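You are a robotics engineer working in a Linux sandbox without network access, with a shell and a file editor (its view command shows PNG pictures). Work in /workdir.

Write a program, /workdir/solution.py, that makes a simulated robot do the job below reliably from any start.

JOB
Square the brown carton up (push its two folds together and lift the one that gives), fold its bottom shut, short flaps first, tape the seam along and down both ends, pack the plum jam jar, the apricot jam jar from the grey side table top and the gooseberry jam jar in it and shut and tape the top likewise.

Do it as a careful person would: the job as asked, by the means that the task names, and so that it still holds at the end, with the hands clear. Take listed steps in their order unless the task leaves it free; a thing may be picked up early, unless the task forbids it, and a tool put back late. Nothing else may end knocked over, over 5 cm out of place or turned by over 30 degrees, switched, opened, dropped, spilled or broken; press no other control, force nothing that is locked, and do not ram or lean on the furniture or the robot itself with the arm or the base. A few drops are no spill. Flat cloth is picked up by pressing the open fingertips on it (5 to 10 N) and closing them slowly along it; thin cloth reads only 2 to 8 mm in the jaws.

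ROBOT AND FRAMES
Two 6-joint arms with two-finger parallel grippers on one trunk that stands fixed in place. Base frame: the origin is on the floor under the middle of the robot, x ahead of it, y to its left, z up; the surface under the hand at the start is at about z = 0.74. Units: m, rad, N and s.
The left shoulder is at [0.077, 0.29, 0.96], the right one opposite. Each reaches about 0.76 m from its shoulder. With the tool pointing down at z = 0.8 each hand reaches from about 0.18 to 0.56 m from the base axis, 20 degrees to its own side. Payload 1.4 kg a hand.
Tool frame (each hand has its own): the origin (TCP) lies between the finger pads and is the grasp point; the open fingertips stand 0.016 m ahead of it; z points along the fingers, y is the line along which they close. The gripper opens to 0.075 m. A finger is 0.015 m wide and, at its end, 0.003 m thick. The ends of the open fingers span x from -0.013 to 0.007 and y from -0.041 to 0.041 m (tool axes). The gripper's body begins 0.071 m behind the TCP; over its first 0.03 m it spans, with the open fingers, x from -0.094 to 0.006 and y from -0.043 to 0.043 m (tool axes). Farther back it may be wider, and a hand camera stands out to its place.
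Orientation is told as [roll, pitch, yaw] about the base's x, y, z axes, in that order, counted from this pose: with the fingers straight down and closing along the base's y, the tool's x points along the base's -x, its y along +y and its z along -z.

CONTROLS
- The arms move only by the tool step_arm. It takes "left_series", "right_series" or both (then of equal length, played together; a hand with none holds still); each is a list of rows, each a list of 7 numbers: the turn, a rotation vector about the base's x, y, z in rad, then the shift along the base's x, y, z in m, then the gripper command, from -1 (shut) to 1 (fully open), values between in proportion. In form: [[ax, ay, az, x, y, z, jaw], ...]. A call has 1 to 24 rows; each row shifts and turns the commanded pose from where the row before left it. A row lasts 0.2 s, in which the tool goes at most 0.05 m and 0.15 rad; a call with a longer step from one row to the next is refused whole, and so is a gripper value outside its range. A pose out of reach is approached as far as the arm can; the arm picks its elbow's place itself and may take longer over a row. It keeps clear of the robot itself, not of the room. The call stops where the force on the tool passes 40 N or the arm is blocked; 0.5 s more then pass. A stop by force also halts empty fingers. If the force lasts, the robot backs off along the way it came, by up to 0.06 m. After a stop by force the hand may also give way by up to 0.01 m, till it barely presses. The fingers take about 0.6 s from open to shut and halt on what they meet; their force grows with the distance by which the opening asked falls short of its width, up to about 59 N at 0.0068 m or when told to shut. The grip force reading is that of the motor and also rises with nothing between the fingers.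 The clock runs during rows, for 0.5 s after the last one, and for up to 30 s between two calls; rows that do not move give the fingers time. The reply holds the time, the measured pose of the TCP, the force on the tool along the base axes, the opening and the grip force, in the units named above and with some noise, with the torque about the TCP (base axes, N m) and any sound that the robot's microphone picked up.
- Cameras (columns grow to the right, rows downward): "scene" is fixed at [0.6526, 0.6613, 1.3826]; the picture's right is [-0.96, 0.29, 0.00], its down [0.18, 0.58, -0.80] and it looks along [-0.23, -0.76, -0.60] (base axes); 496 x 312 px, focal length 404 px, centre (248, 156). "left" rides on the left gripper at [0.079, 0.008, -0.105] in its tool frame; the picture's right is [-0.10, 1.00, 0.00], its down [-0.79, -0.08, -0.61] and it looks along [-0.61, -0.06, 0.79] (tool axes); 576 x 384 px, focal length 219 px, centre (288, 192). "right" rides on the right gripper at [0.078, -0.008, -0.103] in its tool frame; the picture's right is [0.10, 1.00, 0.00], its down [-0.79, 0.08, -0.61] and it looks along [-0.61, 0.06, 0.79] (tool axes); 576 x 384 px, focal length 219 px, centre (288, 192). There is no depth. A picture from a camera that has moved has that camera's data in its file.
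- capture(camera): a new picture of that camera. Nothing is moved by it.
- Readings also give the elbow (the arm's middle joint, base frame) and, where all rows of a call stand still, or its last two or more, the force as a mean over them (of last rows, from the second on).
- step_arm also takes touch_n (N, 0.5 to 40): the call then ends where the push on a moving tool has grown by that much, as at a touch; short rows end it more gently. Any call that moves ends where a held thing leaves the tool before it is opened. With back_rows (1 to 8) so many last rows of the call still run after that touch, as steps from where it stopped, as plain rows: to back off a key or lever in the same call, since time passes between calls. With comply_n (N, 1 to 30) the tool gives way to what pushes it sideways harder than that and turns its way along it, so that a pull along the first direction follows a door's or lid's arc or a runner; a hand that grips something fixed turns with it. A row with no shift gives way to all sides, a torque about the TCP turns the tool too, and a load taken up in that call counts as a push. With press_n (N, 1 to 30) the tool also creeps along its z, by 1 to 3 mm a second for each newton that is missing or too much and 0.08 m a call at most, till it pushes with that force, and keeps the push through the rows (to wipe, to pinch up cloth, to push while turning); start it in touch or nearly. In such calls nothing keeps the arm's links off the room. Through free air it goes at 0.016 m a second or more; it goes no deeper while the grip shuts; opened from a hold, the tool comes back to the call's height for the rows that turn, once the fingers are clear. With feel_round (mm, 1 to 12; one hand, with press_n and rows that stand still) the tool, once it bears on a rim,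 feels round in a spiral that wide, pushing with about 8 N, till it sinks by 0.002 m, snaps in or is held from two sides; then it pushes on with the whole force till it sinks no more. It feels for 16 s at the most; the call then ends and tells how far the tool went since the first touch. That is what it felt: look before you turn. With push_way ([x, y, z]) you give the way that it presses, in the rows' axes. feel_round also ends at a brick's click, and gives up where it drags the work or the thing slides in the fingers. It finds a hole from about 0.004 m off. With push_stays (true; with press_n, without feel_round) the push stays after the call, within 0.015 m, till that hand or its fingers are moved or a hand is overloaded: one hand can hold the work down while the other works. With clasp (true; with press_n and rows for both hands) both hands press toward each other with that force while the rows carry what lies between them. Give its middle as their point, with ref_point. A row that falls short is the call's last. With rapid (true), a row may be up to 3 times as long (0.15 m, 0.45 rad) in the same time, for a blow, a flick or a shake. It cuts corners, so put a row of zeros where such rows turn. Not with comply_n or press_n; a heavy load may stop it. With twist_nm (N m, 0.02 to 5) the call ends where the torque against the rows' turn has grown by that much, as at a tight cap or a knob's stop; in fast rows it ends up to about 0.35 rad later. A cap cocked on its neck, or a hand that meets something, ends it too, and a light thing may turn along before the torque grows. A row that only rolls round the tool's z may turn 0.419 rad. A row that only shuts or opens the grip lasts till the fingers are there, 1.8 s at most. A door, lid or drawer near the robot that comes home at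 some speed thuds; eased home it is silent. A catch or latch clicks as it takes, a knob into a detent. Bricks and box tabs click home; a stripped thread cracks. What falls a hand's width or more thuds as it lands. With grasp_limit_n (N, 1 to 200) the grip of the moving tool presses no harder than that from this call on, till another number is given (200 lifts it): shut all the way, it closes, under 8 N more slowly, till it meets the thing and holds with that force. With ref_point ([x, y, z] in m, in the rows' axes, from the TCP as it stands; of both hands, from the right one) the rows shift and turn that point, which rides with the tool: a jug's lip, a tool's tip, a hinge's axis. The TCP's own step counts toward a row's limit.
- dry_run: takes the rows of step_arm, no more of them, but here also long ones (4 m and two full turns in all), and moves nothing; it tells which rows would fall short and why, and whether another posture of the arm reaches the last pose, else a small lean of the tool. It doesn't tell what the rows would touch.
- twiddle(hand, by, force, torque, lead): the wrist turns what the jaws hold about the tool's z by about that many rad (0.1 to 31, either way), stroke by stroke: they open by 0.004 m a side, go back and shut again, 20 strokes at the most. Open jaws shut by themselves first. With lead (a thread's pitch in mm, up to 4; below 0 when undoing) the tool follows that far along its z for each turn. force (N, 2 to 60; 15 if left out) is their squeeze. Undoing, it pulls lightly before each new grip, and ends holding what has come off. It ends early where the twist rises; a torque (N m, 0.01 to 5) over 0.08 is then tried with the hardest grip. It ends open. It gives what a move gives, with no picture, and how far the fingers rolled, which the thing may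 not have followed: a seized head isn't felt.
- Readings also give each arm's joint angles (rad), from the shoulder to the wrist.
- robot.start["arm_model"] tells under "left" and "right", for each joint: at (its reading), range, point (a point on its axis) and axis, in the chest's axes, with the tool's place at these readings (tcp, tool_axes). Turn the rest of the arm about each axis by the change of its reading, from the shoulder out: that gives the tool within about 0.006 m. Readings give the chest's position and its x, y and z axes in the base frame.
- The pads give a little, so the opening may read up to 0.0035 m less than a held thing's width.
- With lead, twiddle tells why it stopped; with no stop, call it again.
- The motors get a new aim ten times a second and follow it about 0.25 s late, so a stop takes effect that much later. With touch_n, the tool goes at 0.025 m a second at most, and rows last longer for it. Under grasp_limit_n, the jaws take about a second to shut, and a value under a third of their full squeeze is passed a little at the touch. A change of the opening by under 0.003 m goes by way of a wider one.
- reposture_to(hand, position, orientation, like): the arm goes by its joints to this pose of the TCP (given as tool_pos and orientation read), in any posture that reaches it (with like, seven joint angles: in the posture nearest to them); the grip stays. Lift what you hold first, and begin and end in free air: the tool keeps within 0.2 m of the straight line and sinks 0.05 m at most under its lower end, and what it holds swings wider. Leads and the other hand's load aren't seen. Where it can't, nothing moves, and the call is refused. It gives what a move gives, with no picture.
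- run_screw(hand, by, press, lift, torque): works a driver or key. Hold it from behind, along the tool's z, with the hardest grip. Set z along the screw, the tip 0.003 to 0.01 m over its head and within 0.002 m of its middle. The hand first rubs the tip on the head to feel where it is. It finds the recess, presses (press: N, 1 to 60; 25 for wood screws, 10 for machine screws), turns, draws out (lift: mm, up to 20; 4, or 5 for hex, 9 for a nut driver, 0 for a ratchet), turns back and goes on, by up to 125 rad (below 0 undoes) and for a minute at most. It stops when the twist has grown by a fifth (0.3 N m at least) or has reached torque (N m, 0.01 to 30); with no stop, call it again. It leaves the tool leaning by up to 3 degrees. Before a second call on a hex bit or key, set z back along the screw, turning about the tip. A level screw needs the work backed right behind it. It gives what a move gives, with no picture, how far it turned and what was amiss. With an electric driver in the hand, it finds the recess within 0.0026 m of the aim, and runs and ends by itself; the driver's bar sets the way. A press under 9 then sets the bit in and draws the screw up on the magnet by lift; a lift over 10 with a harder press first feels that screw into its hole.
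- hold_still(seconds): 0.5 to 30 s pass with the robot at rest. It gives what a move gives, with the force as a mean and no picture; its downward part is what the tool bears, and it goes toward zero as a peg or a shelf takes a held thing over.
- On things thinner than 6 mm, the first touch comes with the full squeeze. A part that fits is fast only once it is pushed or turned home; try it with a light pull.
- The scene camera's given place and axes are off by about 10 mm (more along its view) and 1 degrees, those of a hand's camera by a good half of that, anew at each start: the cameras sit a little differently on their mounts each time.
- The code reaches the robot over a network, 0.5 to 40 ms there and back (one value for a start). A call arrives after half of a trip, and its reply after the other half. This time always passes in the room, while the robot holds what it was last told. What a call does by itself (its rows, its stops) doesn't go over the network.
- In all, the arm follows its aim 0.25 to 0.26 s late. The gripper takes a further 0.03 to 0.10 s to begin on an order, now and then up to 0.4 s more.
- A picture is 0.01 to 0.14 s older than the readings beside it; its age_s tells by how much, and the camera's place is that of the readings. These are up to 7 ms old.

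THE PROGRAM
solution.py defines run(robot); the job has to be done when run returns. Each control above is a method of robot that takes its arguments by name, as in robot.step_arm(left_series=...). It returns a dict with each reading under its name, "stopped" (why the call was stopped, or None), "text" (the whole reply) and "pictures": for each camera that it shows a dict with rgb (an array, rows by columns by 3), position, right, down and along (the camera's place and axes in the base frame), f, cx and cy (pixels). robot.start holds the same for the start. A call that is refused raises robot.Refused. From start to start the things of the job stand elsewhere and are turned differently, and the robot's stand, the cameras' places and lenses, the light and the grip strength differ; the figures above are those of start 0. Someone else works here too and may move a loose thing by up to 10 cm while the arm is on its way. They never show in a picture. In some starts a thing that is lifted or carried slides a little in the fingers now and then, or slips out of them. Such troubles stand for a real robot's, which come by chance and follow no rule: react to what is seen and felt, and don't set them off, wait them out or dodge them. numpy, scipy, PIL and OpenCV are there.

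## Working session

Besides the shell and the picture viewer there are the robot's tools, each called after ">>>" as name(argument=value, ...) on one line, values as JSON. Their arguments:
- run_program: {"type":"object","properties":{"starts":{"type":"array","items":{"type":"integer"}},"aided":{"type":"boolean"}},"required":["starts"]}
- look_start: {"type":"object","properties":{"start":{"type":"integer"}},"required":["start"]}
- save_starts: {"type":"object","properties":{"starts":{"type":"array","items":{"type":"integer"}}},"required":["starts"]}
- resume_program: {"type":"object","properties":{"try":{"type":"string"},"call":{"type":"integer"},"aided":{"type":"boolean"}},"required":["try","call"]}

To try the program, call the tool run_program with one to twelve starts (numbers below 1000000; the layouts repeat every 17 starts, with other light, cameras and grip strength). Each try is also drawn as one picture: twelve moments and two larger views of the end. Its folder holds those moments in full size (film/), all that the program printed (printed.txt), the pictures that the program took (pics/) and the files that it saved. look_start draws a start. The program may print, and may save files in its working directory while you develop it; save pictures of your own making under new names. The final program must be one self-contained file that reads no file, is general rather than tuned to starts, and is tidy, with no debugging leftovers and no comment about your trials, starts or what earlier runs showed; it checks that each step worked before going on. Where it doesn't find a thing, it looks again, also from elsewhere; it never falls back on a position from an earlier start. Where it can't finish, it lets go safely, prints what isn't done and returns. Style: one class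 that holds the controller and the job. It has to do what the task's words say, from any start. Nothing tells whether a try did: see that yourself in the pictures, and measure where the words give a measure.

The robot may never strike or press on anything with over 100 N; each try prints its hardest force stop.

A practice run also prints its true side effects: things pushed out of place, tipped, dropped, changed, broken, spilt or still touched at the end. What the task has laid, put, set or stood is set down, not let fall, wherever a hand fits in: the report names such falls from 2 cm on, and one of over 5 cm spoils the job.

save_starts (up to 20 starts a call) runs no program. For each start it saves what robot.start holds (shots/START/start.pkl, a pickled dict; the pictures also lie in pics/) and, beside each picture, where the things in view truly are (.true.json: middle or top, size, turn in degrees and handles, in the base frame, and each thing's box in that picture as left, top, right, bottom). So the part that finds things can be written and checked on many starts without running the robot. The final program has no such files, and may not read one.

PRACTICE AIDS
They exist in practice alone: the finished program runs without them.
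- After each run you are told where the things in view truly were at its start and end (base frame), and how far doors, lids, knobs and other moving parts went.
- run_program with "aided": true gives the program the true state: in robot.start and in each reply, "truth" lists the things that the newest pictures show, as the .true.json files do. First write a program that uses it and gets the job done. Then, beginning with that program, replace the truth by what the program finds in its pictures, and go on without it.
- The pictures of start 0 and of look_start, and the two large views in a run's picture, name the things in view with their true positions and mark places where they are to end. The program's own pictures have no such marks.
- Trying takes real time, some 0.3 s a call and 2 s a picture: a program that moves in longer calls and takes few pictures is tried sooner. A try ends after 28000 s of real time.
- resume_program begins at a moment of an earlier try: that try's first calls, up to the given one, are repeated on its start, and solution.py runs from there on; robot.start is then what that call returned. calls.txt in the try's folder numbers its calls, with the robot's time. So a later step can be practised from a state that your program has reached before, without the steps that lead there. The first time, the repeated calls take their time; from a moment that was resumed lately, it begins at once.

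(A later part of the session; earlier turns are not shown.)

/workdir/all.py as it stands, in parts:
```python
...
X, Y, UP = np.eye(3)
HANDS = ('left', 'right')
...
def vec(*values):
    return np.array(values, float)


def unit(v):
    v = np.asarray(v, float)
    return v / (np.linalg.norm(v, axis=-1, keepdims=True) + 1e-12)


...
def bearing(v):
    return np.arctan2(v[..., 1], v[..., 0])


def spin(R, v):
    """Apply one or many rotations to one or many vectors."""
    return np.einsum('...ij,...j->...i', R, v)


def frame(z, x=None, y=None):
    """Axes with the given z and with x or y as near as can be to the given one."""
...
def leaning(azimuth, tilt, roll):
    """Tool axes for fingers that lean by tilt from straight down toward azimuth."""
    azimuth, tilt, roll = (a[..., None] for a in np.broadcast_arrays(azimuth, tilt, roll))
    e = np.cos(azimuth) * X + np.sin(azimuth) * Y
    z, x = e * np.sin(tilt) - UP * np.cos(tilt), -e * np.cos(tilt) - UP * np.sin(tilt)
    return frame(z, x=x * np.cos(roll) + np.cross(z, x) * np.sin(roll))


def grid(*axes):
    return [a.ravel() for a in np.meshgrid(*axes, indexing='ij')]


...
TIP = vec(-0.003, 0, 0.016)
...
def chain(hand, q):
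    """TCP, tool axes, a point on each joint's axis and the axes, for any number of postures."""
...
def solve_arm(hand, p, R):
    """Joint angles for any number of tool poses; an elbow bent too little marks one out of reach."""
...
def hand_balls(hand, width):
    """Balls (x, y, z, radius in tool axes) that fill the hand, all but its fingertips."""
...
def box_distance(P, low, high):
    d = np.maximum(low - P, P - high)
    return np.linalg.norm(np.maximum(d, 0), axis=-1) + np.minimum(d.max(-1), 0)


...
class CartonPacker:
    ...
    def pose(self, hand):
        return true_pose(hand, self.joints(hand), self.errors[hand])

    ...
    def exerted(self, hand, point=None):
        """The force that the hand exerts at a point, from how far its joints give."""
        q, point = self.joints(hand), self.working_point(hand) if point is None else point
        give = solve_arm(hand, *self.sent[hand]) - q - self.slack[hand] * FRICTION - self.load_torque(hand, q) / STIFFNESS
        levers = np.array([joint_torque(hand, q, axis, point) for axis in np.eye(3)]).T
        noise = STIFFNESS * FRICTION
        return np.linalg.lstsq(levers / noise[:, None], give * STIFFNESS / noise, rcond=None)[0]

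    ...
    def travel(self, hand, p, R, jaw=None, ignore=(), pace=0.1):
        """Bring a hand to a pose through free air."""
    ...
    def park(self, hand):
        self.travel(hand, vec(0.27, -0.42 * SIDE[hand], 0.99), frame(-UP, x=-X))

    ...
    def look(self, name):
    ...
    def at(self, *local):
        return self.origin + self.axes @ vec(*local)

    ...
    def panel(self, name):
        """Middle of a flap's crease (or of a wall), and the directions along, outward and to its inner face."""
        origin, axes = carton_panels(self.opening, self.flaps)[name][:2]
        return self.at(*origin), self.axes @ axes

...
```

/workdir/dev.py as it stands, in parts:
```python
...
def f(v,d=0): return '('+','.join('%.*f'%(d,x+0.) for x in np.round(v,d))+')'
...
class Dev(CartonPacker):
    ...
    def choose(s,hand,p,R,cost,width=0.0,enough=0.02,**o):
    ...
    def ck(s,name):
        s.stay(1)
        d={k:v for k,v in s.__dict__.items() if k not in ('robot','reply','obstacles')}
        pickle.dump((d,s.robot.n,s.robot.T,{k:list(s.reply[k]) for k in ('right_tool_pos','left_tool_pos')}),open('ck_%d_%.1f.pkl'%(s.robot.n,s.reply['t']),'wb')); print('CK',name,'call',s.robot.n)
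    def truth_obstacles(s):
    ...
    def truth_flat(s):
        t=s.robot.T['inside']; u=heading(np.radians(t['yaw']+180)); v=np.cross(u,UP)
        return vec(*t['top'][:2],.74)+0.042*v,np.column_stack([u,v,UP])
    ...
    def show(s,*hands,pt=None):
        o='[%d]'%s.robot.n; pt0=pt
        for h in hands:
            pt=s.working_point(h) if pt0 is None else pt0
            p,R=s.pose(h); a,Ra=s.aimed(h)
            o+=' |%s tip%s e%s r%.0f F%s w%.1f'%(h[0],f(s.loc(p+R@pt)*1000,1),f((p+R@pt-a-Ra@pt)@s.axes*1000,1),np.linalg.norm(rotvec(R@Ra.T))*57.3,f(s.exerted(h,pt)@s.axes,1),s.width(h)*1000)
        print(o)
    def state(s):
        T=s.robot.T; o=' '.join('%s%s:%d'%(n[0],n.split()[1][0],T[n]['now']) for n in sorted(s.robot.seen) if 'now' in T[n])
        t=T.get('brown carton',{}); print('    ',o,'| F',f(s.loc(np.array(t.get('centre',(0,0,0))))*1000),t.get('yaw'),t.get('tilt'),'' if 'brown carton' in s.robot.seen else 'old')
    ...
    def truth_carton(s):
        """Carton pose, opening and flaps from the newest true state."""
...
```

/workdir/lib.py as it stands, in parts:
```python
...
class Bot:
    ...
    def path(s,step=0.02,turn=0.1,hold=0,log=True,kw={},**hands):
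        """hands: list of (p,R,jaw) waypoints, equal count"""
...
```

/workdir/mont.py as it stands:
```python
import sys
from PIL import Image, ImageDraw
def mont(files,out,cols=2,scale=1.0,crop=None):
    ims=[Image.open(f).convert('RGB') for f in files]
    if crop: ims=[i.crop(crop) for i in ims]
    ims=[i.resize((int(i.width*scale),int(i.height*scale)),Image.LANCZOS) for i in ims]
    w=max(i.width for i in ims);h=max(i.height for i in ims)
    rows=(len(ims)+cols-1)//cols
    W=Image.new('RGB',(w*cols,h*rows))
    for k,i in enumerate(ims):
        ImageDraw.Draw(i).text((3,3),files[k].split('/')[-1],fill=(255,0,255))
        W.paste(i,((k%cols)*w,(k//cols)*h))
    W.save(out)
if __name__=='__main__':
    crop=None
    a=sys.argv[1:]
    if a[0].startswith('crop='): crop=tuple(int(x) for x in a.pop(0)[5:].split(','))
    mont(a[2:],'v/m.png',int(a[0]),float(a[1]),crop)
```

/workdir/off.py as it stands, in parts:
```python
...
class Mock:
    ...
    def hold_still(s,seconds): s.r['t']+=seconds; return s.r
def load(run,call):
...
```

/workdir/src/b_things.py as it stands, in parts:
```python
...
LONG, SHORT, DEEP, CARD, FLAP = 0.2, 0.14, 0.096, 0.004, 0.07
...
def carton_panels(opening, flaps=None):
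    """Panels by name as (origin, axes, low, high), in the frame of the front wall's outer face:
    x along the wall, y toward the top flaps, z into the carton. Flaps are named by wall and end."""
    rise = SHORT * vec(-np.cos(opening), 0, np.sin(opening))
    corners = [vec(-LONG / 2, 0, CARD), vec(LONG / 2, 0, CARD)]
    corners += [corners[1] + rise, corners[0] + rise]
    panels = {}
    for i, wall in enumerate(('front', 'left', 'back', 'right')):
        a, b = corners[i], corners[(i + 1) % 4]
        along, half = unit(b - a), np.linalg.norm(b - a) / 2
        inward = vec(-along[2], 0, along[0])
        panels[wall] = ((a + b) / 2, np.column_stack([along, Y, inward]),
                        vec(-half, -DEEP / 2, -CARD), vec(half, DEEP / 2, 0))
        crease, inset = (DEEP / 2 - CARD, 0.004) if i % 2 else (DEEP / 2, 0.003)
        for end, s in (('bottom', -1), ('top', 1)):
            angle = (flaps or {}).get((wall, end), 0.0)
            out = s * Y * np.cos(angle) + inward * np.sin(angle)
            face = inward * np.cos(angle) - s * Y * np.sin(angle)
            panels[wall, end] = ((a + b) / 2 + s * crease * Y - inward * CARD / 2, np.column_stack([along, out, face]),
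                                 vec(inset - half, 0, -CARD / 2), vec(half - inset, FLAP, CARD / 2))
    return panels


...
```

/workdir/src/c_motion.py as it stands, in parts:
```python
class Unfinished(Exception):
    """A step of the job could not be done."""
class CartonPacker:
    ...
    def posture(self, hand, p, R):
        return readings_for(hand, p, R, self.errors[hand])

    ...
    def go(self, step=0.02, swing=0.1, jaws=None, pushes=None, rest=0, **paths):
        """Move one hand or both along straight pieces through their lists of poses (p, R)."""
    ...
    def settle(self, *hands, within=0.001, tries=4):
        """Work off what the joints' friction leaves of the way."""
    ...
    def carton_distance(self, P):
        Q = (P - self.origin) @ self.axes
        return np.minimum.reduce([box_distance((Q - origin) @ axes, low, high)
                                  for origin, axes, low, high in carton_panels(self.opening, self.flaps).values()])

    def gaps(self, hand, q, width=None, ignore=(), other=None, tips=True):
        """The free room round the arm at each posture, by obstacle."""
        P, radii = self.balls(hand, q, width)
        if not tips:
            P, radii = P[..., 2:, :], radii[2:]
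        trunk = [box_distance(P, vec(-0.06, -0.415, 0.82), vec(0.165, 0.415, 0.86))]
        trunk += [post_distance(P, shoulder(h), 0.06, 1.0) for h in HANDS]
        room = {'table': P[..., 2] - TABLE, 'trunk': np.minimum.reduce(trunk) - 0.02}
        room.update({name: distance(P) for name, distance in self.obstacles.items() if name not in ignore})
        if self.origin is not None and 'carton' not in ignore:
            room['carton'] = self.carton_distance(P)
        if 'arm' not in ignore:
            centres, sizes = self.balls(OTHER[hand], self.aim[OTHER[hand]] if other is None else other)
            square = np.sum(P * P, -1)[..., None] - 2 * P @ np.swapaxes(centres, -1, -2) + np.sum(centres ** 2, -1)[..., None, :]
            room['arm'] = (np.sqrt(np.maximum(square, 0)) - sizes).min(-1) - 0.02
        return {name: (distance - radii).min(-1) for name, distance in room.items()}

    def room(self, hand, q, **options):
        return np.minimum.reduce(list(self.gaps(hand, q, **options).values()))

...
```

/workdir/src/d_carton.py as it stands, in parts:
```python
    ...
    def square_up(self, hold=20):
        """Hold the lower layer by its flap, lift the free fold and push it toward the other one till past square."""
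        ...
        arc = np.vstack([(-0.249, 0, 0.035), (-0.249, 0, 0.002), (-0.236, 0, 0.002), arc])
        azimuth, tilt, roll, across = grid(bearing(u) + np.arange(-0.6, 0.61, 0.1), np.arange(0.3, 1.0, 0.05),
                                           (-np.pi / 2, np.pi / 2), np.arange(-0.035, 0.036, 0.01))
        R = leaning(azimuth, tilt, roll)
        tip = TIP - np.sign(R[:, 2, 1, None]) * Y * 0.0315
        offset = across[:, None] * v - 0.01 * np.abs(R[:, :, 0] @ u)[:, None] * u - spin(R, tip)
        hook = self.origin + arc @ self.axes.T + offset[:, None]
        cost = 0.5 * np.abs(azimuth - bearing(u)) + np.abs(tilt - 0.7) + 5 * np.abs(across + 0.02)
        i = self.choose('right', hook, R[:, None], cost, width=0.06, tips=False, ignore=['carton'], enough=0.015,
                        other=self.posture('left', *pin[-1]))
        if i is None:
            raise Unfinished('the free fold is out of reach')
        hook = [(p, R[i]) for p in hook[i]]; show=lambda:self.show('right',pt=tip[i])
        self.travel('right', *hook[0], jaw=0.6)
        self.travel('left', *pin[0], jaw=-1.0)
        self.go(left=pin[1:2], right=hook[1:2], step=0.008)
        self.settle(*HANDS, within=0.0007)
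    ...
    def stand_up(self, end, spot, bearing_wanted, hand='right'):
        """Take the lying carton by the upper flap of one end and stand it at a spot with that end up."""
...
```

```bash
cd /workdir; cat > an6.py <<'E'
from dev import *
S=pickle.load(open('v/guard.pkl','rb'))
hit=np.array([x[4] for x in S])==1
def sk(h,poses):
    q=np.array([solve_arm(h,*p) for p in poses]); return chain(h,q)[:3]
L=sk('left',[x[0] for x in S]); Rr=sk('right',[x[1] for x in S])
def balls(a,x):
    p,R,pt=a; t=np.linspace(0,1,9)[None,:,None]; C=[];r=[]
    C.append(pt[:,2,None]+t*(pt[:,3,None]-pt[:,2,None])); r+=[x[0]]*9
    C.append(pt[:,3,None]+t*(pt[:,4,None]-pt[:,3,None])); r+=[x[1]]*9
    for k in range(2,len(x),5):
        A=p+R@vec(x[k],0,x[k+1]); B=p+R@vec(x[k+2],0,x[k+3]); C.append(A[:,None]+t*(B-A)[:,None]); r+=[x[k+4]]*9
    return np.concatenate(C,1),np.array(r)
def gap(x):
    P,r=balls(L,x); Q,_=balls(Rr,x); M=np.linalg.norm(P[:,:,None]-Q[:,None],axis=3)-r[:,None]-r
    return M.reshape(len(M),-1).min(1),M
def res(x):
    g=gap(x)[0]; return np.where(hit,g,np.minimum(g,0))
rng=np.random.default_rng(0)
for K in (1,2):
  best=None
  for tr in range(8):
    x=np.r_[0.05,0.05,np.concatenate([[-0.044,-0.166,0,-0.03,0.05]+rng.normal(size=5)*[0.03,0.03,0.03,0.03,0.01] for _ in range(K)])]
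    r=least_squares(res,x,loss='soft_l1',f_scale=0.003,max_nfev=40)
    if best is None or r.cost<best.cost: best=r
  print(K,best.x,np.percentile(best.fun[hit],[0,5,25,50,75,95,100]),np.sort(best.fun[~hit])[:5])
E
time python3 an6.py
```

```text
1 [ 0.0359  0.0694 -0.1878 -0.2643  0.025   0.0144  0.0135] [-0.0554 -0.0304 -0.0076  0.0008  0.014   0.0431  0.0677] [-0.03   -0.013  -0.011  -0.0087 -0.0086]
2 [ 0.0409  0.0635 -0.1539 -0.211   0.0596  0.1134  0.0092 -0.151  -0.2882  0.0403 -0.008   0.0097] [-0.0503 -0.0243 -0.0063  0.0012  0.0097  0.0385  0.0699] [-0.0246 -0.0163 -0.0115 -0.0079 -0.0074]
real	1m2.642s
user	0m46.863s
sys	0m15.916s
```

```bash
cd /workdir; cat > an6.py <<'E'
from off import *
import re
D=pickle.load(open('runs/035_start2/guard.pkl','rb'))
s=load('024',57)
for h in HANDS: s.errors[h]=np.zeros(23)
rows=[]
for a,b0,b1,jl,jr,t in D:
    m=re.search(r'right hand would fall short: row 3 \(row 3: the arm would meet the other arm; short by ([\d.]+) m and ([\d.]+)',t)
    if 'left hand would' in t or 'row 1' in t or 'row 2' in t or not (m or 'every row' in t): continue
    k=np.linspace(0,1,34)[:,None]; q=solve_arm('right',b0[0]+k*(b1[0]-b0[0]),b1[1]); ql=solve_arm('left',*a)
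    P,r=s.balls('left',ql,0.0375*(jl+1)); Q,rr=s.balls('right',q,0.0375*(jr+1))
    M=np.linalg.norm(P[None,:,None]-Q[:,None],axis=3)-r[:,None]-rr; g=M.reshape(34,-1).min(1)
    rows.append((float(m[1]) if m else 0,float(m[2]) if m else 0,g[-1],g.min(),(33-np.argmax(g<0.02))*0.01 if (g<0.02).any() else 0,*np.unravel_index(M[-1].argmin(),M[-1].shape),jl,jr))
rows=np.array(sorted(rows)); print(len(r)); print(rows[60::4].round(3))
E
OMP_NUM_THREADS=1 python3 an6.py
```

```text
37
[[ 0.     0.     0.024  0.022  0.     1.     6.     1.     1.   ]
 [ 0.     0.     0.028 -0.017  0.25   9.     7.    -1.     1.   ]
 [ 0.     0.     0.041  0.041  0.     9.    14.    -1.    -1.   ]
 [ 0.     0.     0.048  0.031  0.     1.     0.     1.     1.   ]
 [ 0.     0.     0.052  0.052  0.     9.     1.    -1.    -1.   ]
 [ 0.     0.     0.059  0.021  0.    21.    27.     1.    -1.   ]
 [ 0.     0.     0.071  0.042  0.    27.     0.    -1.     1.   ]
 [ 0.     0.     0.079  0.079  0.     0.    15.    -1.     1.   ]
 [ 0.005  0.     0.002  0.002  0.04  18.    20.     1.    -1.   ]
 [ 0.012  0.    -0.016 -0.02   0.18  12.     9.    -1.     1.   ]
 [ 0.017  0.    -0.02  -0.02   0.08  25.     0.     1.    -1.   ]
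 [ 0.022  0.    -0.017 -0.02   0.17  10.    19.    -1.     1.   ]
 [ 0.026  0.    -0.011 -0.011  0.14  14.    11.     1.    -1.   ]
 [ 0.031  0.    -0.016 -0.016  0.05  27.    17.     1.    -1.   ]
 [ 0.036  0.    -0.022 -0.028  0.2    2.    25.     1.     1.   ]
 [ 0.04   0.    -0.007 -0.017  0.17  15.    20.     1.    -1.   ]
 [ 0.044  0.    -0.009 -0.01   0.1    0.    36.    -1.    -1.   ]
 [ 0.051  0.    -0.038 -0.041  0.21  27.    25.     1.     1.   ]
 [ 0.055  0.    -0.024 -0.024  0.11  26.     1.     1.     1.   ]
 [ 0.056  0.     0.017  0.011  0.09  34.    19.    -1.    -1.   ]
 [ 0.06   0.    -0.004 -0.012  0.1   27.    25.    -1.    -1.   ]
 [ 0.068  0.    -0.003 -0.013  0.18   4.    10.     1.     1.   ]
 [ 0.073  0.    -0.023 -0.023  0.13  21.    36.    -1.    -1.   ]
 [ 0.079  0.    -0.035 -0.035  0.14  16.    24.    -1.     1.   ]
 [ 0.086  0.    -0.031 -0.035  0.17  10.    25.     1.    -1.   ]
 [ 0.094  0.    -0.027 -0.032  0.13   6.    25.    -1.     1.   ]
 [ 0.099  0.    -0.02  -0.02   0.23  36.    36.    -1.    -1.   ]
 [ 0.102  0.    -0.042 -0.044  0.18  25.    25.     1.     1.   ]
 [ 0.106  0.    -0.033 -0.033  0.17   5.    25.    -1.     1.   ]
 [ 0.118  0.    -0.024 -0.033  0.17  19.    26.     1.     1.   ]
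 [ 0.127  0.    -0.044 -0.044  0.19  25.    36.     1.     1.   ]
 [ 0.131  0.    -0.022 -0.037  0.18  26.    25.    -1.    -1.   ]
 [ 0.138  0.    -0.03  -0.03   0.17  36.    19.     1.     1.   ]
 [ 0.146  0.    -0.012 -0.043  0.2   28.    25.    -1.    -1.   ]
 [ 0.156  0.    -0.059 -0.059  0.19  34.    33.     1.    -1.   ]
 [ 0.169  0.    -0.014 -0.036  0.25  28.    36.     1.     1.   ]
 [ 0.186  0.    -0.039 -0.039  0.21  25.    21.     1.     1.   ]
 [ 0.196  0.    -0.038 -0.046  0.18  27.    35.    -1.     1.   ]
 [ 0.213  0.     0.004 -0.021  0.22  13.    28.    -1.     1.   ]
 [ 0.223  0.    -0.013 -0.028  0.2   19.    24.    -1.    -1.   ]
 [ 0.229  0.    -0.041 -0.046  0.22  36.    36.    -1.     1.   ]
 [ 0.247  0.    -0.065 -0.081  0.25  36.    36.    -1.     1.   ]
 [ 0.28   0.    -0.049 -0.051  0.23  24.    36.    -1.     1.   ]
 [ 0.305  0.    -0.048 -0.062  0.25  34.    35.    -1.     1.   ]]
```

```bash
cd /workdir; cat > an6.py <<'E'
from off import *
S=pickle.load(open('v/guard.pkl','rb')); s=load('024',57)
for h in HANDS: s.errors[h]=np.zeros(23)
hit=np.array([x[4] for x in S])==1
ql=np.array([solve_arm('left',*x[0]) for x in S]); qr=np.array([solve_arm('right',*x[1]) for x in S])
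P,r=s.balls('left',ql,0.04); Q,_=s.balls('right',qr,0.04)
shape=np.vstack([[(0,0,0.007,0)]*2,hand_balls('left',0.04)])
grp=np.r_[np.where(shape[:,2]>-0.03,0,np.where(shape[:,2]>-0.08,1,np.where(shape[:,2]>-0.09,2,np.where(shape[:,0]<0,3,4)))),[5]*5,6,7]
M=np.linalg.norm(P[:,:,None]-Q[:,None],axis=3)-r[:,None]-r
def res(x):
    g=(M-x[grp][:,None]-x[grp]).reshape(len(M),-1).min(1); return np.where(hit,g,np.minimum(g,0))
best=min((least_squares(res,np.random.default_rng(k).normal(size=8)*0.015,loss='soft_l1',f_scale=0.003) for k in range(20)),key=lambda r:r.cost)
print(best.x,np.percentile(best.fun[hit],[0,5,25,50,75,95,100]),np.sort(best.fun[~hit])[:5])
g=(M-best.x[grp][:,None]-best.x[grp]).reshape(len(M),-1)
for k in np.argsort(-np.abs(best.fun))[:25]:
    i,j=np.unravel_index(g[k].argmin(),M[0].shape); print('%.3f'%best.fun[k],hit[k],grp[i],grp[j],f((S[k][1][0]-S[k][0][0])@S[k][0][1]*1000),f((S[k][0][0]-S[k][1][0])@S[k][1][1]*1000))
E
OMP_NUM_THREADS=1 python3 an6.py
```

```text
[-0.0016 -0.0071 -0.0048 -0.026  -0.0151  0.0252 -0.0096  0.0288] [-0.0435 -0.0137 -0.0045  0.0009  0.0083  0.0451  0.0633] [-0.0255 -0.0065 -0.0059 -0.0048 -0.0044]
0.063 True 7 2 (-186,-16,-35) (-82,106,135)
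0.062 True 7 1 (-122,112,-133) (-135,-25,162)
0.061 True 7 0 (-86,136,-143) (-34,103,186)
0.059 True 7 2 (-208,-23,-121) (142,173,90)
0.051 True 1 2 (169,-5,-29) (-61,-122,-104)
0.051 True 2 0 (-24,-120,-81) (4,52,137)
0.051 True 7 0 (-181,31,-178) (101,46,230)
0.045 True 7 0 (-100,126,-196) (-99,117,202)
0.044 True 7 5 (97,-164,54) (163,104,-40)
-0.043 True 7 7 (-48,116,-10) (-92,83,22)
0.043 True 7 0 (24,-98,-212) (-17,133,193)
0.040 True 7 4 (-71,117,-47) (90,10,113)
0.032 True 7 2 (-86,110,-84) (103,88,91)
0.030 True 7 2 (-172,72,-82) (-180,-94,21)
0.029 True 2 0 (-38,84,-83) (37,78,88)
0.029 True 0 2 (96,-8,128) (-139,-38,-71)
-0.025 False 5 7 (31,121,-67) (118,9,-78)
0.024 True 0 7 (-150,-76,64) (-125,-14,-129)
0.024 True 7 2 (-155,-37,-65) (-120,-52,113)
-0.024 True 7 0 (-5,-7,-122) (59,-78,-73)
0.024 True 2 2 (8,-120,6) (-113,-21,36)
0.023 True 2 0 (-65,85,-66) (-54,-13,113)
-0.021 True 2 7 (26,-75,58) (19,52,-81)
0.021 True 0 2 (86,-20,65) (-65,75,-47)
-0.021 True 7 2 (-37,-59,-55) (15,-39,78)
```

```bash
cd /workdir; python3 - <<'E'
p='src/c_motion.py'; s=open(p).read()
old=s[s.index("            centres, sizes = self.balls(OTHER[hand]"):s.index("        return {name: (distance - radii)")]
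new="""            centres, sizes = self.balls(OTHER[hand], self.aim[OTHER[hand]] if other is None else other)
            square = np.sum(P * P, -1)[..., None] - 2 * P @ np.swapaxes(centres, -1, -2) + np.sum(centres ** 2, -1)[..., None, :]
            sizes = sizes + 0.025 * (sizes > 0.039)
            room['arm'] = (np.sqrt(np.maximum(square, 0)) - sizes).min(-1) - 0.008 - 0.025 * (radii > 0.039)
"""
s=s.replace(old,new); open(p,'w').write(s)
p='src/d_carton.py'; s=open(p).read()
s=s.replace("ignore=['carton'], enough=0.015,","ignore=['carton'], enough=0.025,")
open(p,'w').write(s)
E
cat > t1.py <<'E'
from off import *
s=load('034',79); print(s.gaps('right',vec(0.70,0.60,1.65,0.25,1.18,1.09),0.06)) 
for b in (90,100,110):
    s=load('034',79)
    try: s.stand_up('bottom',vec(0.42,0.02),np.radians(b))
    except Unfinished as e: print(e)
s=load('024',57); s.square_up()
E
python3 t1.py
```

```text
{'table': np.float64(0.10147204396794275), 'trunk': np.float64(0.11605998962015877), 'plum jam jar': np.float64(0.16463215472403442), 'apricot jam jar': np.float64(0.3137553666268694), 'gooseberry jam jar': np.float64(0.27357252355999534), 'gun': np.float64(0.1819140810543555), 'leaflet': np.float64(0.20419255753609442), 'carton': np.float64(-0.00412191344878606), 'arm': np.float64(0.35260647088360164)}
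0.7999999999999996 0.5 -1.5707963267948966 -0.03 0.2518478471069412
  no choice right feasible per column [294 382 324 266 163 162 210 294] all 0 of 1224
   best (-0.29,0.07,0.52,0.16,-0.36,-0.36,-0.17,-0.17) (0.93,1.03,0.23,1.87,1.70,0.44)
the flap to stand the carton by is out of reach
  no choice right feasible per column [294 382 324 266 165 246 288 366] all 0 of 1224
   best (0.36,0.41,0.75,0.74,0.09,0.13,-0.33,-0.08) (0.84,0.75,0.69,1.87,2.01,2.13)
the flap to stand the carton by is out of reach
```

```bash
cd /workdir; cat > solution.py <<'E'
import sys; sys.path.insert(0,'/workdir')
from dev import *
def run(robot):
    s=Dev(robot); o,a=s.truth_flat(); s.gauge=(s.axes@a.T,s.origin-s.axes@a.T@o); u,v=s.axes[:,0],s.axes[:,1]
    s.square_up(); s.look('scene'); s.truth_carton(); s.truth_obstacles(); s.travel('left',vec(0.2,0.5,0.95),frame(-UP,x=-X)); s.ck('squared')
    s.stand_up('bottom',vec(0.42,0.04),np.radians(77)); s.park('right'); s.look('scene'); s.truth_carton(); s.ck('standing')
E
```

```text
(no output)
```

>>> resume_program(try="024_start2", call=57, aided=true)

```text
start 2: the program ran to its end; ended at 216 s after 43 calls; force stops 0; side effects: none; picture: runs/036_start2/film.png
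truly, at the start (base frame, m): plum jam jar middle [0.383, 0.275, 0.771], turned 109.0 degrees; brown carton inside top [0.395, 0.121, 0.813], turned -103.0 degrees; apricot jam jar middle [0.593, 0.385, 0.771], turned 123.0 degrees; gooseberry jam jar middle [0.34, 0.402, 0.771], turned 23.0 degrees; brown carton back bottom flap middle [0.323, -0.006, 0.751], turned to 0.0 degrees (shut 90.0, open 0.0); brown carton right bottom flap middle [0.32, -0.036, 0.744], turned to -0.0 degrees (shut 90.0, open 0.0); brown carton back wall middle [0.404, -0.025, 0.751], turned to 178.0 degrees (shut 90.0, open 0.0); brown carton right wall middle [0.398, -0.055, 0.744], turned to 2.0 degrees (shut 90.0, open 0.0); brown carton front bottom flap middle [0.355, 0.13, 0.742], turned to 0.0 degrees (shut 90.0, open 0.0); brown carton left bottom flap middle [0.365, 0.158, 0.748], turned to 0.0 degrees (shut 90.0, open 0.0); brown carton back top flap middle [0.486, -0.044, 0.751], turned to 0.0 degrees (shut 90.0, open 0.0); brown carton right top flap middle [0.475, -0.073, 0.744], turned to -0.0 degrees (shut 90.0, open 0.0); brown carton left wall middle [0.443, 0.14, 0.748], turned to 2.0 degrees (shut 90.0, open 0.0); brown carton front top flap middle [0.518, 0.092, 0.742], turned to 0.0 degrees (shut 90.0, open 0.0); brown carton left top flap middle [0.521, 0.122, 0.748], turned to 0.0 degrees (shut 90.0, open 0.0); red tape gun middle [0.439, -0.239, 0.769], turned 8.0 degrees
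truly, at the end (base frame, m): brown carton middle [0.364, 0.082, 0.859], turned -102.0 degrees; plum jam jar middle [0.389, 0.307, 0.771], turned 109.0 degrees; brown carton inside top [0.434, 0.068, 0.901], turned -102.0 degrees; apricot jam jar middle [0.593, 0.385, 0.771], turned 123.0 degrees; gooseberry jam jar middle [0.34, 0.402, 0.771], turned 23.0 degrees; dish cloth middle [0.07, 0.719, 0.915], its own corners [[0.038, 0.695, 0.901], [0.091, 0.643, 0.903], [0.173, 0.76, 0.901], [-0.041, 0.786, 0.901]], 39% lying open; red tape gun middle [0.439, -0.239, 0.769], turned 8.0 degrees; brown carton right bottom flap middle [0.411, -0.042, 0.939], turned to -0.0 degrees (shut 90.0, open 0.0); brown carton right wall middle [0.411, -0.042, 0.859], turned to 81.4 degrees (shut 90.0, open 0.0); brown carton left bottom flap middle [0.452, 0.156, 0.939], turned to 1.3 degrees (shut 90.0, open 0.0); brown carton left wall middle [0.452, 0.157, 0.859], turned to 81.4 degrees (shut 90.0, open 0.0); brown carton right top flap middle [0.411, -0.042, 0.779], turned to -0.0 degrees (shut 90.0, open 0.0)
truly, parts that move: brown carton back bottom flap turns from 90 (shut) to 0 (open) degrees: 0 at the start, -17.5 to 1.2 on the way, -3.6 at the end; brown carton right bottom flap turns from 90 (shut) to 0 (open) degrees: -0 at the start, -0 to -0 on the way, -0 at the end; brown carton back wall turns from 90 (shut) to 0 (open) degrees: 178 at the start, 47.8 to 178 on the way, 98.6 at the end; brown carton right wall turns from 90 (shut) to 0 (open) degrees: 2 at the start, 2 to 132.2 on the way, 81.4 at the end; brown carton front bottom flap turns from 90 (shut) to 0 (open) degrees: 0 at the start, -0.1 to 0.2 on the way, -0 at the end; brown carton left bottom flap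 turns from 90 (shut) to 0 (open) degrees: 0 at the start, 0 to 3.8 on the way, 1.3 at the end; brown carton back top flap turns from 90 (shut) to 0 (open) degrees: 0 at the start, 0 to 0 on the way, 0 at the end; brown carton right top flap turns from 90 (shut) to 0 (open) degrees: -0 at the start, -0 to -0 on the way, -0 at the end
[68] |r tip(-243.0,-15.4,1.5) e(-2.2,-0.4,-0.5) r1 F(3.4,-0.1,-0.1) w60.3
[69] |r tip(-241.1,-15.0,26.0) e(-3.4,0.0,-2.2) r1 F(3.3,-0.3,0.8) w60.2
[70] |r tip(-213.0,-14.3,86.1) e(-15.6,0.8,-4.8) r3 F(3.9,-1.0,0.6) w60.3
[71] |r tip(-25.6,-16.2,92.7) e(-4.2,-1.2,-0.4) r1 F(1.3,-0.2,-1.0) w60.1
     bb:0 bt:0 bw:48 fb:0 ft:0 lb:3 lt:2 lw:131 rb:0 rt:0 rw:131 | F (13,7,2) -103.0 0 
     truth 11 res 1.1 moved (5,3,0) (0.1,0.1,-0.1) open 87.7 
CK squared call 80
0.7999999999999996 0.4 -1.5707963267948966 0.0 0.029232547027345568
[84] |r tip(8.9,-80.3,167.6) e(1.0,0.8,7.8) r1 F(0.2,0.1,-0.9) w2.7
     bb:-16 bt:0 bw:92 fb:0 ft:4 lb:1 lt:1 lw:87 rb:0 rt:0 rw:87 | F (10,2,2) -103.0 0 old
[86] |r tip(7.2,-67.4,221.0) e(-0.9,7.0,9.5) r2 F(1.1,-0.7,-1.6) w2.6
     truth 12 res 1.0 moved (-42,22,40) (5.9,21.8,-1.2) open 83.1 bb:-17 ft:4
[88] |r tip(-2.7,-93.6,192.1) e(0.5,2.1,9.6) r2 F(0.9,-0.1,-1.4) w2.6
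     truth 12 res 1.0 moved (-62,28,44) (6.9,24.7,0.7) open 79.8 bb:-12 ft:5
[90] |r tip(-33.8,-63.2,185.4) e(-2.7,3.7,-4.1) r1 F(-0.1,-0.6,0.5) w2.6
     truth 12 res 1.0 moved (-33,-14,48) (5.8,28.6,0.4) open 78.0 bb:-5
[92] |r tip(-59.2,-64.3,232.4) e(-2.4,5.1,-1.7) r1 F(-0.6,-1.4,-0.1) w2.6
     truth 12 res 1.3 moved (62,-62,7) (1.7,6.0,1.1) open 78.0 bb:-6
[94] |r tip(-13.6,-56.4,148.2) e(-0.8,-9.0,4.3) r2 F(0.7,1.3,-0.3) w2.6
     truth 11 res 1.2 moved (-4,-4,-19) (3.2,5.8,0.0) open 81.7 
     truth 5 res 1.0 moved (-1,1,0) (-0.1,0.0,0.0) open 81.4 
CK standing call 100
```

```bash
cd /workdir; python3 - <<'E'
p='src/b_things.py'; s=open(p).read()
s=s.replace("""            angle = (flaps or {}).get((wall, end), 0.0)
""","""            angle = np.asarray((flaps or {}).get((wall, end), 0.0))[..., None]
""").replace("np.column_stack([along, out, face]),","np.stack([along + 0 * out, out, face], -1),")
open(p,'w').write(s)
p='src/c_motion.py'; s=open(p).read()
s=s.replace("""        return np.minimum.reduce([box_distance((Q - origin) @ axes, low, high)
                                  for origin, axes, low, high in carton_panels(self.opening, self.flaps).values()])""",
"""        return np.minimum.reduce([box_distance((Q - origin) @ axes, low, high)
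                                  for origin, axes, low, high in carton_panels(self.opening, self.flaps).values()])""")
open(p,'w').write(s)
E
cat > src/e_flaps.py <<'E'

    # ------------------------------------------------------------ flaps

    def flap_stroke(self, hand, name, angles, R, aside, radius=0.055):
        """Places of the tool (candidates by angles) at which the shut fingertips hold a flap at each angle."""
        origin, axes = carton_panels(self.opening, {name: angles})[name][:2]
        along, out, inner = np.moveaxis(self.axes @ axes, -1, 0)
        lead = CARD / 2 + 0.008 * np.abs(R[:, :, 0] @ inner.T) + 0.003 * np.abs(R[:, :, 1] @ inner.T)
        return self.at(*origin) + radius * out + aside[:, None, None] * along - lead[..., None] * inner - (R @ TIP)[:, None]

    def plan_fold(self, names, angles):
        """For each hand the poses that fold its flap through the angles, both at once."""
        before, plans, other = dict(self.flaps), {}, None
        self.flaps.update({name: np.maximum(angles, before.get(name, 0)) for name in names.values()})
        for hand, name in names.items():
            inward = self.panel(name[0])[1][:, 2]
            azimuth, tilt, roll, aside = grid(bearing(inward) + np.arange(-1.6, 1.61, 0.2), np.arange(0.1, 1.0, 0.1),
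                                              np.arange(-3.1, 3.2, 0.31), (-0.02, 0, 0.02))
            R = leaning(azimuth, tilt, roll)
            p = self.flap_stroke(hand, name, angles, R, aside)
            cost = np.linalg.norm(R[:, :, 2] - unit(0.6 * inward - UP), axis=1) + 5 * np.abs(aside)
            i = self.choose(hand, p, R[:, None], cost, tips=False, ignore=['arm'] if other is None else [], other=other, enough=0.006)
            if i is None:
                break
            plans[hand], other = [(place, R[i]) for place in p[i]], self.posture(hand, p[i], R[i]); print(hand,azimuth[i]-bearing(inward),tilt[i],roll[i],aside[i])
        self.flaps = before
        if len(plans) < len(names):
            raise Unfinished('a flap is out of reach')
        return plans
E
cat > solution.py <<'E'
import sys; sys.path.insert(0,'/workdir')
from dev import *
def job(s):
    s.look('scene'); s.truth_carton(); s.truth_obstacles()
    names={'left':('left','bottom'),'right':('right','bottom')}
    A=[-12,0,10,20,40,60,75,90,105,120,135]
    P=s.plan_fold(names,np.radians(A))
    for h in HANDS: s.travel(h,*P[h][0],jaw=-1.0)
    s.settle(*HANDS)
    for a,b in ((1,3),(3,4),(4,5),(5,6),(6,8),(8,10),(10,11)):
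        s.go(**{h:P[h][a:b] for h in HANDS},step=0.005); print(A[b-1],end=' '); s.show(*HANDS); s.look('left'); s.look('right'); s.state()
    s.ck('pressed')
    for k in (8,7,6,5,4):
        s.go(**{h:P[h][k:k+1] for h in HANDS},step=0.008); print(A[k],end=' '); s.show(*HANDS); s.look('left'); s.state()
    s.robot.hold_still(seconds=20); s.look('left'); s.look('right'); s.state()
def run(robot): job(Dev(robot))
E
cat > t1.py <<'E'
from off import *
import solution
solution.job(load(sys.argv[1],int(sys.argv[2])))
E
time python3 t1.py 036 100
```

```text
left 0.5999999999999992 0.4 -0.3099999999999996 0.0
right -4.440892098500626e-16 0.6 -0.3099999999999996 0.0
10 20 40 60 90 120 135 105 90 75 60 40 
real	0m1.723s
user	0m1.449s
sys	0m0.316s
```

>>> resume_program(try="036_start2", call=100, aided=true)

```text
start 2: the program ran to its end; ended at 282 s after 63 calls; force stops 0; side effects: jam carton front bottom is still touched; picture: runs/037_start2/film.png
truly, at the start (base frame, m): plum jam jar middle [0.383, 0.275, 0.771], turned 109.0 degrees; brown carton inside top [0.395, 0.121, 0.813], turned -103.0 degrees; apricot jam jar middle [0.593, 0.385, 0.771], turned 123.0 degrees; gooseberry jam jar middle [0.34, 0.402, 0.771], turned 23.0 degrees; brown carton back bottom flap middle [0.323, -0.006, 0.751], turned to 0.0 degrees (shut 90.0, open 0.0); brown carton right bottom flap middle [0.32, -0.036, 0.744], turned to -0.0 degrees (shut 90.0, open 0.0); brown carton back wall middle [0.404, -0.025, 0.751], turned to 178.0 degrees (shut 90.0, open 0.0); brown carton right wall middle [0.398, -0.055, 0.744], turned to 2.0 degrees (shut 90.0, open 0.0); brown carton front bottom flap middle [0.355, 0.13, 0.742], turned to 0.0 degrees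 (shut 90.0, open 0.0); brown carton left bottom flap middle [0.365, 0.158, 0.748], turned to 0.0 degrees (shut 90.0, open 0.0); brown carton back top flap middle [0.486, -0.044, 0.751], turned to 0.0 degrees (shut 90.0, open 0.0); brown carton right top flap middle [0.475, -0.073, 0.744], turned to -0.0 degrees (shut 90.0, open 0.0); brown carton left wall middle [0.443, 0.14, 0.748], turned to 2.0 degrees (shut 90.0, open 0.0); brown carton front top flap middle [0.518, 0.092, 0.742], turned to 0.0 degrees (shut 90.0, open 0.0); brown carton left top flap middle [0.521, 0.122, 0.748], turned to 0.0 degrees (shut 90.0, open 0.0); red tape gun middle [0.439, -0.239, 0.769], turned 8.0 degrees
truly, at the end (base frame, m): brown carton middle [0.384, 0.011, 0.868], turned -37.0 degrees; brown carton inside top [0.43, 0.071, 0.903], turned -37.0 degrees; apricot jam jar middle [0.593, 0.385, 0.771], turned 123.0 degrees; gooseberry jam jar middle [0.34, 0.402, 0.771], turned 23.0 degrees; brown carton front bottom flap middle [0.389, 0.018, 0.952], turned to 0.8 degrees (shut 90.0, open 0.0); brown carton left bottom flap middle [0.379, 0.09, 0.943], turned to 0.9 degrees (shut 90.0, open 0.0); brown carton right bottom flap middle [0.539, -0.033, 0.943], turned to 1.2 degrees (shut 90.0, open 0.0); brown carton left wall middle [0.374, 0.085, 0.863], turned to 45.4 degrees (shut 90.0, open 0.0); brown carton back bottom flap middle [0.531, 0.043, 0.942], turned to -5.1 degrees (shut 90.0, open 0.0); brown carton right wall middle [0.534, -0.04, 0.864], turned to 45.4 degrees (shut 90.0, open 0.0); brown carton back wall middle [0.525, 0.034, 0.859], turned to 134.6 degrees (shut 90.0, open 0.0); brown carton front top flap middle [0.379, 0.005, 0.785], turned to 0.0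 degrees (shut 90.0, open 0.0); brown carton left top flap middle [0.37, 0.079, 0.784], turned to 0.9 degrees (shut 90.0, open 0.0); brown carton right top flap middle [0.53, -0.046, 0.784], turned to -0.0 degrees (shut 90.0, open 0.0); brown carton back top flap middle [0.52, 0.028, 0.775], turned to -0.0 degrees (shut 90.0, open 0.0); carton leaflet middle [0.682, 0.099, 0.873], turned -85.0 degrees
truly, parts that move: brown carton back bottom flap turns from 90 (shut) to 0 (open) degrees: 0 at the start, -17.5 to 1.2 on the way, -5.1 at the end; brown carton right bottom flap turns from 90 (shut) to 0 (open) degrees: -0 at the start, -0 to 9.2 on the way, 1.2 at the end; brown carton back wall turns from 90 (shut) to 0 (open) degrees: 178 at the start, 47.8 to 178 on the way, 134.6 at the end; brown carton right wall turns from 90 (shut) to 0 (open) degrees: 2 at the start, 2 to 132.2 on the way, 45.4 at the end; brown carton front bottom flap turns from 90 (shut) to 0 (open) degrees: 0 at the start, -6.1 to 0.8 on the way, 0.8 at the end; brown carton left bottom flap turns from 90 (shut) to 0 (open) degrees: 0 at the start, 0 to 10.2 on the way, 0.9 at the end; brown carton back top flap turns from 90 (shut) to 0 (open) degrees: 0 at the start, -0.7 to 1 on the way, -0 at the end; brown carton right top flap turns from 90 (shut) to 0 (open) degrees: -0 at the start, -0 to -0 on the way, -0 at the end
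w0.0
     bb:-3 bw:103 fb:0 ft:1 lb:8 lt:1 lw:76 rb:6 rt:0 rw:76 | F (8,0,14) -97.0 90 
40 [118] |l tip(72.6,-94.3,71.8) e(12.2,-5.0,3.1) r3 F(-2.7,1.9,0.0) w0.0 |r tip(-93.8,-86.4,77.1) e(-13.0,2.5,-0.5) r3 F(3.1,1.2,0.2) w0.0
     bb:-3 bw:127 fb:-4 ft:0 lb:10 lt:1 lw:53 rb:7 rt:0 rw:53 | F (12,0,41) -82.0 90 
60 [123] |l tip(58.1,-79.5,71.2) e(12.1,-5.2,4.6) r3 F(-2.6,1.9,-0.1) w0.0 |r tip(-78.2,-83.0,86.3) e(-11.5,-9.2,6.5) r3 F(4.6,4.4,0.5) w0.0
     bb:-6 bw:147 fb:-6 ft:-1 lb:8 lt:1 lw:33 rb:9 rt:0 rw:33 | F (23,0,40) -76.0 90 
90 [128] |l tip(46.1,-59.2,71.6) e(9.0,-9.9,6.4) r3 F(-2.7,4.3,0.5) w0.0 |r tip(-63.4,-60.1,89.8) e(-5.3,-9.3,8.7) r2 F(2.7,3.2,-0.1) w0.0
     bb:-6 bt:0 bw:161 fb:-2 ft:-1 lb:3 lt:1 lw:18 rb:4 rt:0 rw:18 | F (32,0,27) -64.0 90 
120 [133] |l tip(50.0,-50.0,77.8) e(9.6,-26.4,12.0) r4 F(-3.6,10.4,1.8) w0.0 |r tip(-61.1,-39.6,93.3) e(-0.5,-14.7,12.6) r3 F(3.1,4.6,0.1) w0.0
     bb:-10 bt:0 bw:165 fb:0 ft:-1 lb:1 lt:1 lw:14 rb:1 rt:0 rw:14 | F (40,0,35) -64.0 90 
135 [138] |l tip(52.7,-43.8,80.5) e(6.0,-32.2,13.9) r5 F(-3.4,11.9,2.2) w0.0 |r tip(-60.7,-31.2,94.3) e(6.0,-18.7,14.5) r4 F(2.2,4.9,0.2) w0.0
     bb:-11 bt:1 bw:166 fb:0 ft:-1 lb:1 lt:1 lw:13 rb:1 rt:0 rw:13 | F (43,0,39) -64.0 90 
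CK pressed call 143
105 [144] |l tip(40.0,-49.1,67.8) e(2.8,-12.6,2.5) r2 F(-1.1,3.0,0.2) w0.0 |r tip(-61.5,-42.9,79.5) e(-3.7,-5.0,-1.7) r0 F(1.7,1.7,0.5) w0.0
     bb:-5 bt:0 bw:165 fb:0 ft:0 lb:1 lt:0 lw:15 rb:1 rt:0 rw:15 | F (17,0,30) -54.0 90 
90 [147] |l tip(38.7,-58.4,67.5) e(1.6,-9.1,2.2) r1 F(-0.9,2.4,0.2) w0.0 |r tip(-61.2,-51.5,80.0) e(-3.1,-0.8,-1.1) r1 F(1.0,0.6,0.2) w0.0
     bb:-5 bt:0 bw:158 fb:0 ft:0 lb:1 lt:0 lw:21 rb:1 rt:0 rw:21 | F (-10,0,31) -39.0 91 
75 [150] |l tip(41.9,-67.4,66.4) e(1.9,-5.3,0.8) r1 F(-0.8,1.3,0.2) w0.0 |r tip(-66.0,-60.9,79.2) e(-4.8,1.9,-1.4) r1 F(0.8,0.0,0.0) w0.0
     bb:-5 bt:0 bw:154 fb:0 ft:0 lb:0 lt:0 lw:25 rb:1 rt:0 rw:25 | F (-20,-2,30) -37.0 92 
60 [153] |l tip(46.1,-76.6,67.6) e(0.1,-2.3,1.0) r1 F(-0.2,-0.2,-0.3) w0.0 |r tip(-70.0,-72.4,78.1) e(-3.3,1.3,-1.7) r1 F(0.6,-0.1,0.0) w0.0
     bb:-5 bt:0 bw:147 fb:0 ft:0 lb:1 lt:0 lw:32 rb:1 rt:0 rw:32 | F (-33,-5,32) -37.0 94 
40 [156] |l tip(59.6,-88.6,69.4) e(-0.8,0.7,0.7) r0 F(0.0,-0.1,0.0) w0.0 |r tip(-83.1,-87.4,75.8) e(-2.3,1.5,-1.9) r1 F(0.6,0.3,0.4) w0.0
     bb:-5 bt:0 bw:134 fb:0 ft:0 lb:1 lt:0 lw:45 rb:1 rt:0 rw:45 | F (-57,-9,41) -37.0 95 
     bb:-5 bt:0 bw:134 fb:0 ft:0 lb:0 lt:0 lw:45 rb:1 rt:0 rw:45 | F (-57,-9,41) -37.0 95
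```

```bash
cd /workdir; head -12 runs/037*/printed.txt; python3 mont.py 3 0.7 runs/037*/film/0[0-5]*.png
```

```text
     truth 5 res 1.0 moved (0,0,0) (0.0,0.0,0.0) open 81.4 
left 0.5999999999999992 0.4 -0.3099999999999996 0.0
right -4.440892098500626e-16 0.6 -0.3099999999999996 0.0
10 [108] |l tip(93.6,-97.6,73.5) e(3.7,2.0,0.3) r1 F(-0.6,0.4,0.2) w0.0 |r tip(-115.2,-98.9,71.8) e(-4.3,0.7,-1.3) r1 F(1.4,0.9,0.6) w0.0
     bb:-3 bw:98 fb:0 ft:1 lb:4 lt:1 lw:81 rb:3 rt:0 rw:81 | F (6,0,6) -101.0 90 
20 [113] |l tip(87.6,-97.2,72.7) e(8.0,0.9,1.1) r2 F(-1.5,0.8,0.2) w0.0 |r tip(-108.1,-95.8,75.2) e(-7.7,2.2,0.5) r2 F(1.7,0.3,-0.1) w0.0
     bb:-3 bw:103 fb:0 ft:1 lb:8 lt:1 lw:76 rb:6 rt:0 rw:76 | F (8,0,14) -97.0 90 
40 [118] |l tip(72.6,-94.3,71.8) e(12.2,-5.0,3.1) r3 F(-2.7,1.9,0.0) w0.0 |r tip(-93.8,-86.4,77.1) e(-13.0,2.5,-0.5) r3 F(3.1,1.2,0.2) w0.0
     bb:-3 bw:127 fb:-4 ft:0 lb:10 lt:1 lw:53 rb:7 rt:0 rw:53 | F (12,0,41) -82.0 90 
60 [123] |l tip(58.1,-79.5,71.2) e(12.1,-5.2,4.6) r3 F(-2.6,1.9,-0.1) w0.0 |r tip(-78.2,-83.0,86.3) e(-11.5,-9.2,6.5) r3 F(4.6,4.4,0.5) w0.0
     bb:-6 bw:147 fb:-6 ft:-1 lb:8 lt:1 lw:33 rb:9 rt:0 rw:33 | F (23,0,40) -76.0 90 
90 [128] |l tip(46.1,-59.2,71.6) e(9.0,-9.9,6.4) r3 F(-2.7,4.3,0.5) w0.0 |r tip(-63.4,-60.1,89.8) e(-5.3,-9.3,8.7) r2 F(2.7,3.2,-0.1) w0.0
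```

View /workdir/v/m.png

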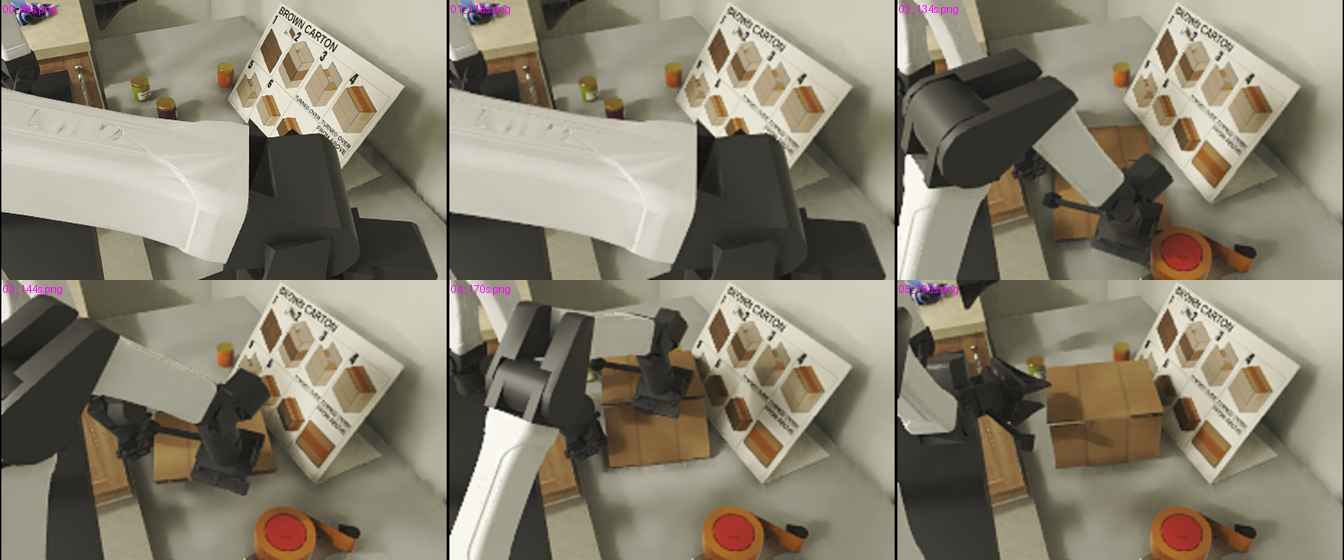

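```bash
cd /workdir; cat > src/e_flaps.py <<'E'

    # ------------------------------------------------------------ flaps

    def flap_stroke(self, name, angles, R, tip, aside, radius=0.057):
        """Places of the tool (candidates by angles) at which the edge of one pad holds a flap at each angle."""
        origin, axes = carton_panels(self.opening, {name: angles})[name][:2]
        along, out, inner = np.moveaxis(self.axes @ axes, -1, 0)
        back = np.sign(tip[:, 1:2]) * (R[:, :, 1] @ inner.T)
        lead = CARD / 2 + 0.008 * np.abs(R[:, :, 0] @ inner.T) + 0.003 * np.maximum(back, 0)
        return self.at(*origin) + radius * out + aside[:, None, None] * along - lead[..., None] * inner - spin(R, tip)[:, None]

    def plan_fold(self, names, angles, asides, width=0.026):
        """For each hand the poses that fold its flap through the angles, both at once."""
        before, plans, other = dict(self.flaps), {}, None
        self.flaps.update({name: np.maximum(angles, before.get(name, 0)) for name in names.values()})
        for hand, name in names.items():
            along, _, inward = self.panel(name[0])[1].T
            ahead, sideways, twist, flip, aside = grid(np.arange(0, 0.95, 0.1), np.arange(-0.9, 0.91, 0.15), (-0.3, 0, 0.3), (-1, 1), asides[hand])
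            R = frame(np.tan(ahead)[:, None] * inward + np.tan(sideways)[:, None] * along - UP, y=flip[:, None] * (inward + UP + twist[:, None] * along))
            tip = TIP - flip[:, None] * Y * width / 2
            p = self.flap_stroke(name, angles, R, tip, aside)
            over = p[:, :1] + 0.03 * UP
            cost = np.abs(ahead - 0.4) + 0.5 * np.abs(sideways) + np.abs(twist)
            i = self.choose(hand, p, R[:, None], cost, width, tips=False, ignore=['arm'] if other is None else [], other=other, enough=0.006)
            if i is None:
                break
            plans[hand], other = [(place, R[i]) for place in p[i]], self.posture(hand, p[i], R[i]); print(hand,ahead[i],sideways[i],twist[i],flip[i],aside[i]); self.tips[hand]=tip[i]
        self.flaps = before
        if len(plans) < len(names):
            raise Unfinished('a flap is out of reach')
        return plans
E
cat > solution.py <<'E'
import sys; sys.path.insert(0,'/workdir')
from dev import *
def job(s):
    s.truth_obstacles(); s.tips={}
    names={'left':('left','bottom'),'right':('right','bottom')}
    A=[-4,0,10,20,30,45,60,75,90,100]
    P=s.plan_fold(names,np.radians(A),{'left':[-0.008],'right':[-0.008]})
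    for h in HANDS: s.travel(h,P[h][0][0]+0.035*UP,P[h][0][1],jaw=0.026/0.0375-1)
    s.go(**{h:P[h][:1] for h in HANDS},step=0.007)
    def rep(k):
        print(A[k],end=' ')
        for h in HANDS:
            p,R=s.pose(h); c,ax=s.panel(names[h]); t=(p+R@s.tips[h]-c)@ax; F=s.exerted(h,s.tips[h])@ax
            print('|',h[0],'along %.0f r %.0f ang %.0f'%(t[0]*1000,np.hypot(t[1],t[2])*1000,np.degrees(np.arctan2(t[2],t[1]))),'F',f(F,1),'T %.3f'%(t[1]*F[2]-t[2]*F[1]),end=' ')
        s.look('left'); s.state()
    for k in range(2,10):
        a=np.radians(A[k]); pushes={h:min(2.5,k-1)*(s.panel(names[h][0])[1][:,2]*np.cos(a)-UP*np.sin(a)) for h in HANDS}
        s.go(**{h:P[h][k:k+1] for h in HANDS},step=0.004,pushes=pushes); rep(k)
    s.ck('pressed')
    for k in (8,7,6,5,4):
        s.go(**{h:P[h][k:k+1] for h in HANDS},step=0.008,pushes={h:np.zeros(3) for h in HANDS}); rep(k)
    s.robot.hold_still(seconds=20); rep(k)
def run(robot): job(Dev(robot))
E
time python3 t1.py 036 100 | head -3 | cut -c1-200
```

```text
left 0.4 0.30000000000000016 0.0 -1 -0.008
right 0.4 -0.44999999999999996 0.0 1 -0.008
10 | l along -9 r 59 ang 10 F (-0.2,0.5,-0.1) T -0.012 | r along -7 r 58 ang 10 F (0.1,0.2,0.1) T 0.001 20 | l along -11 r 61 ang 23 F (-0.2,0.5,-0.1) T -0.020 | r along -6 r 60 ang 23 F (0.1,0.2,0.0)
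real	0m1.534s
user	0m1.222s
sys	0m0.229s
```

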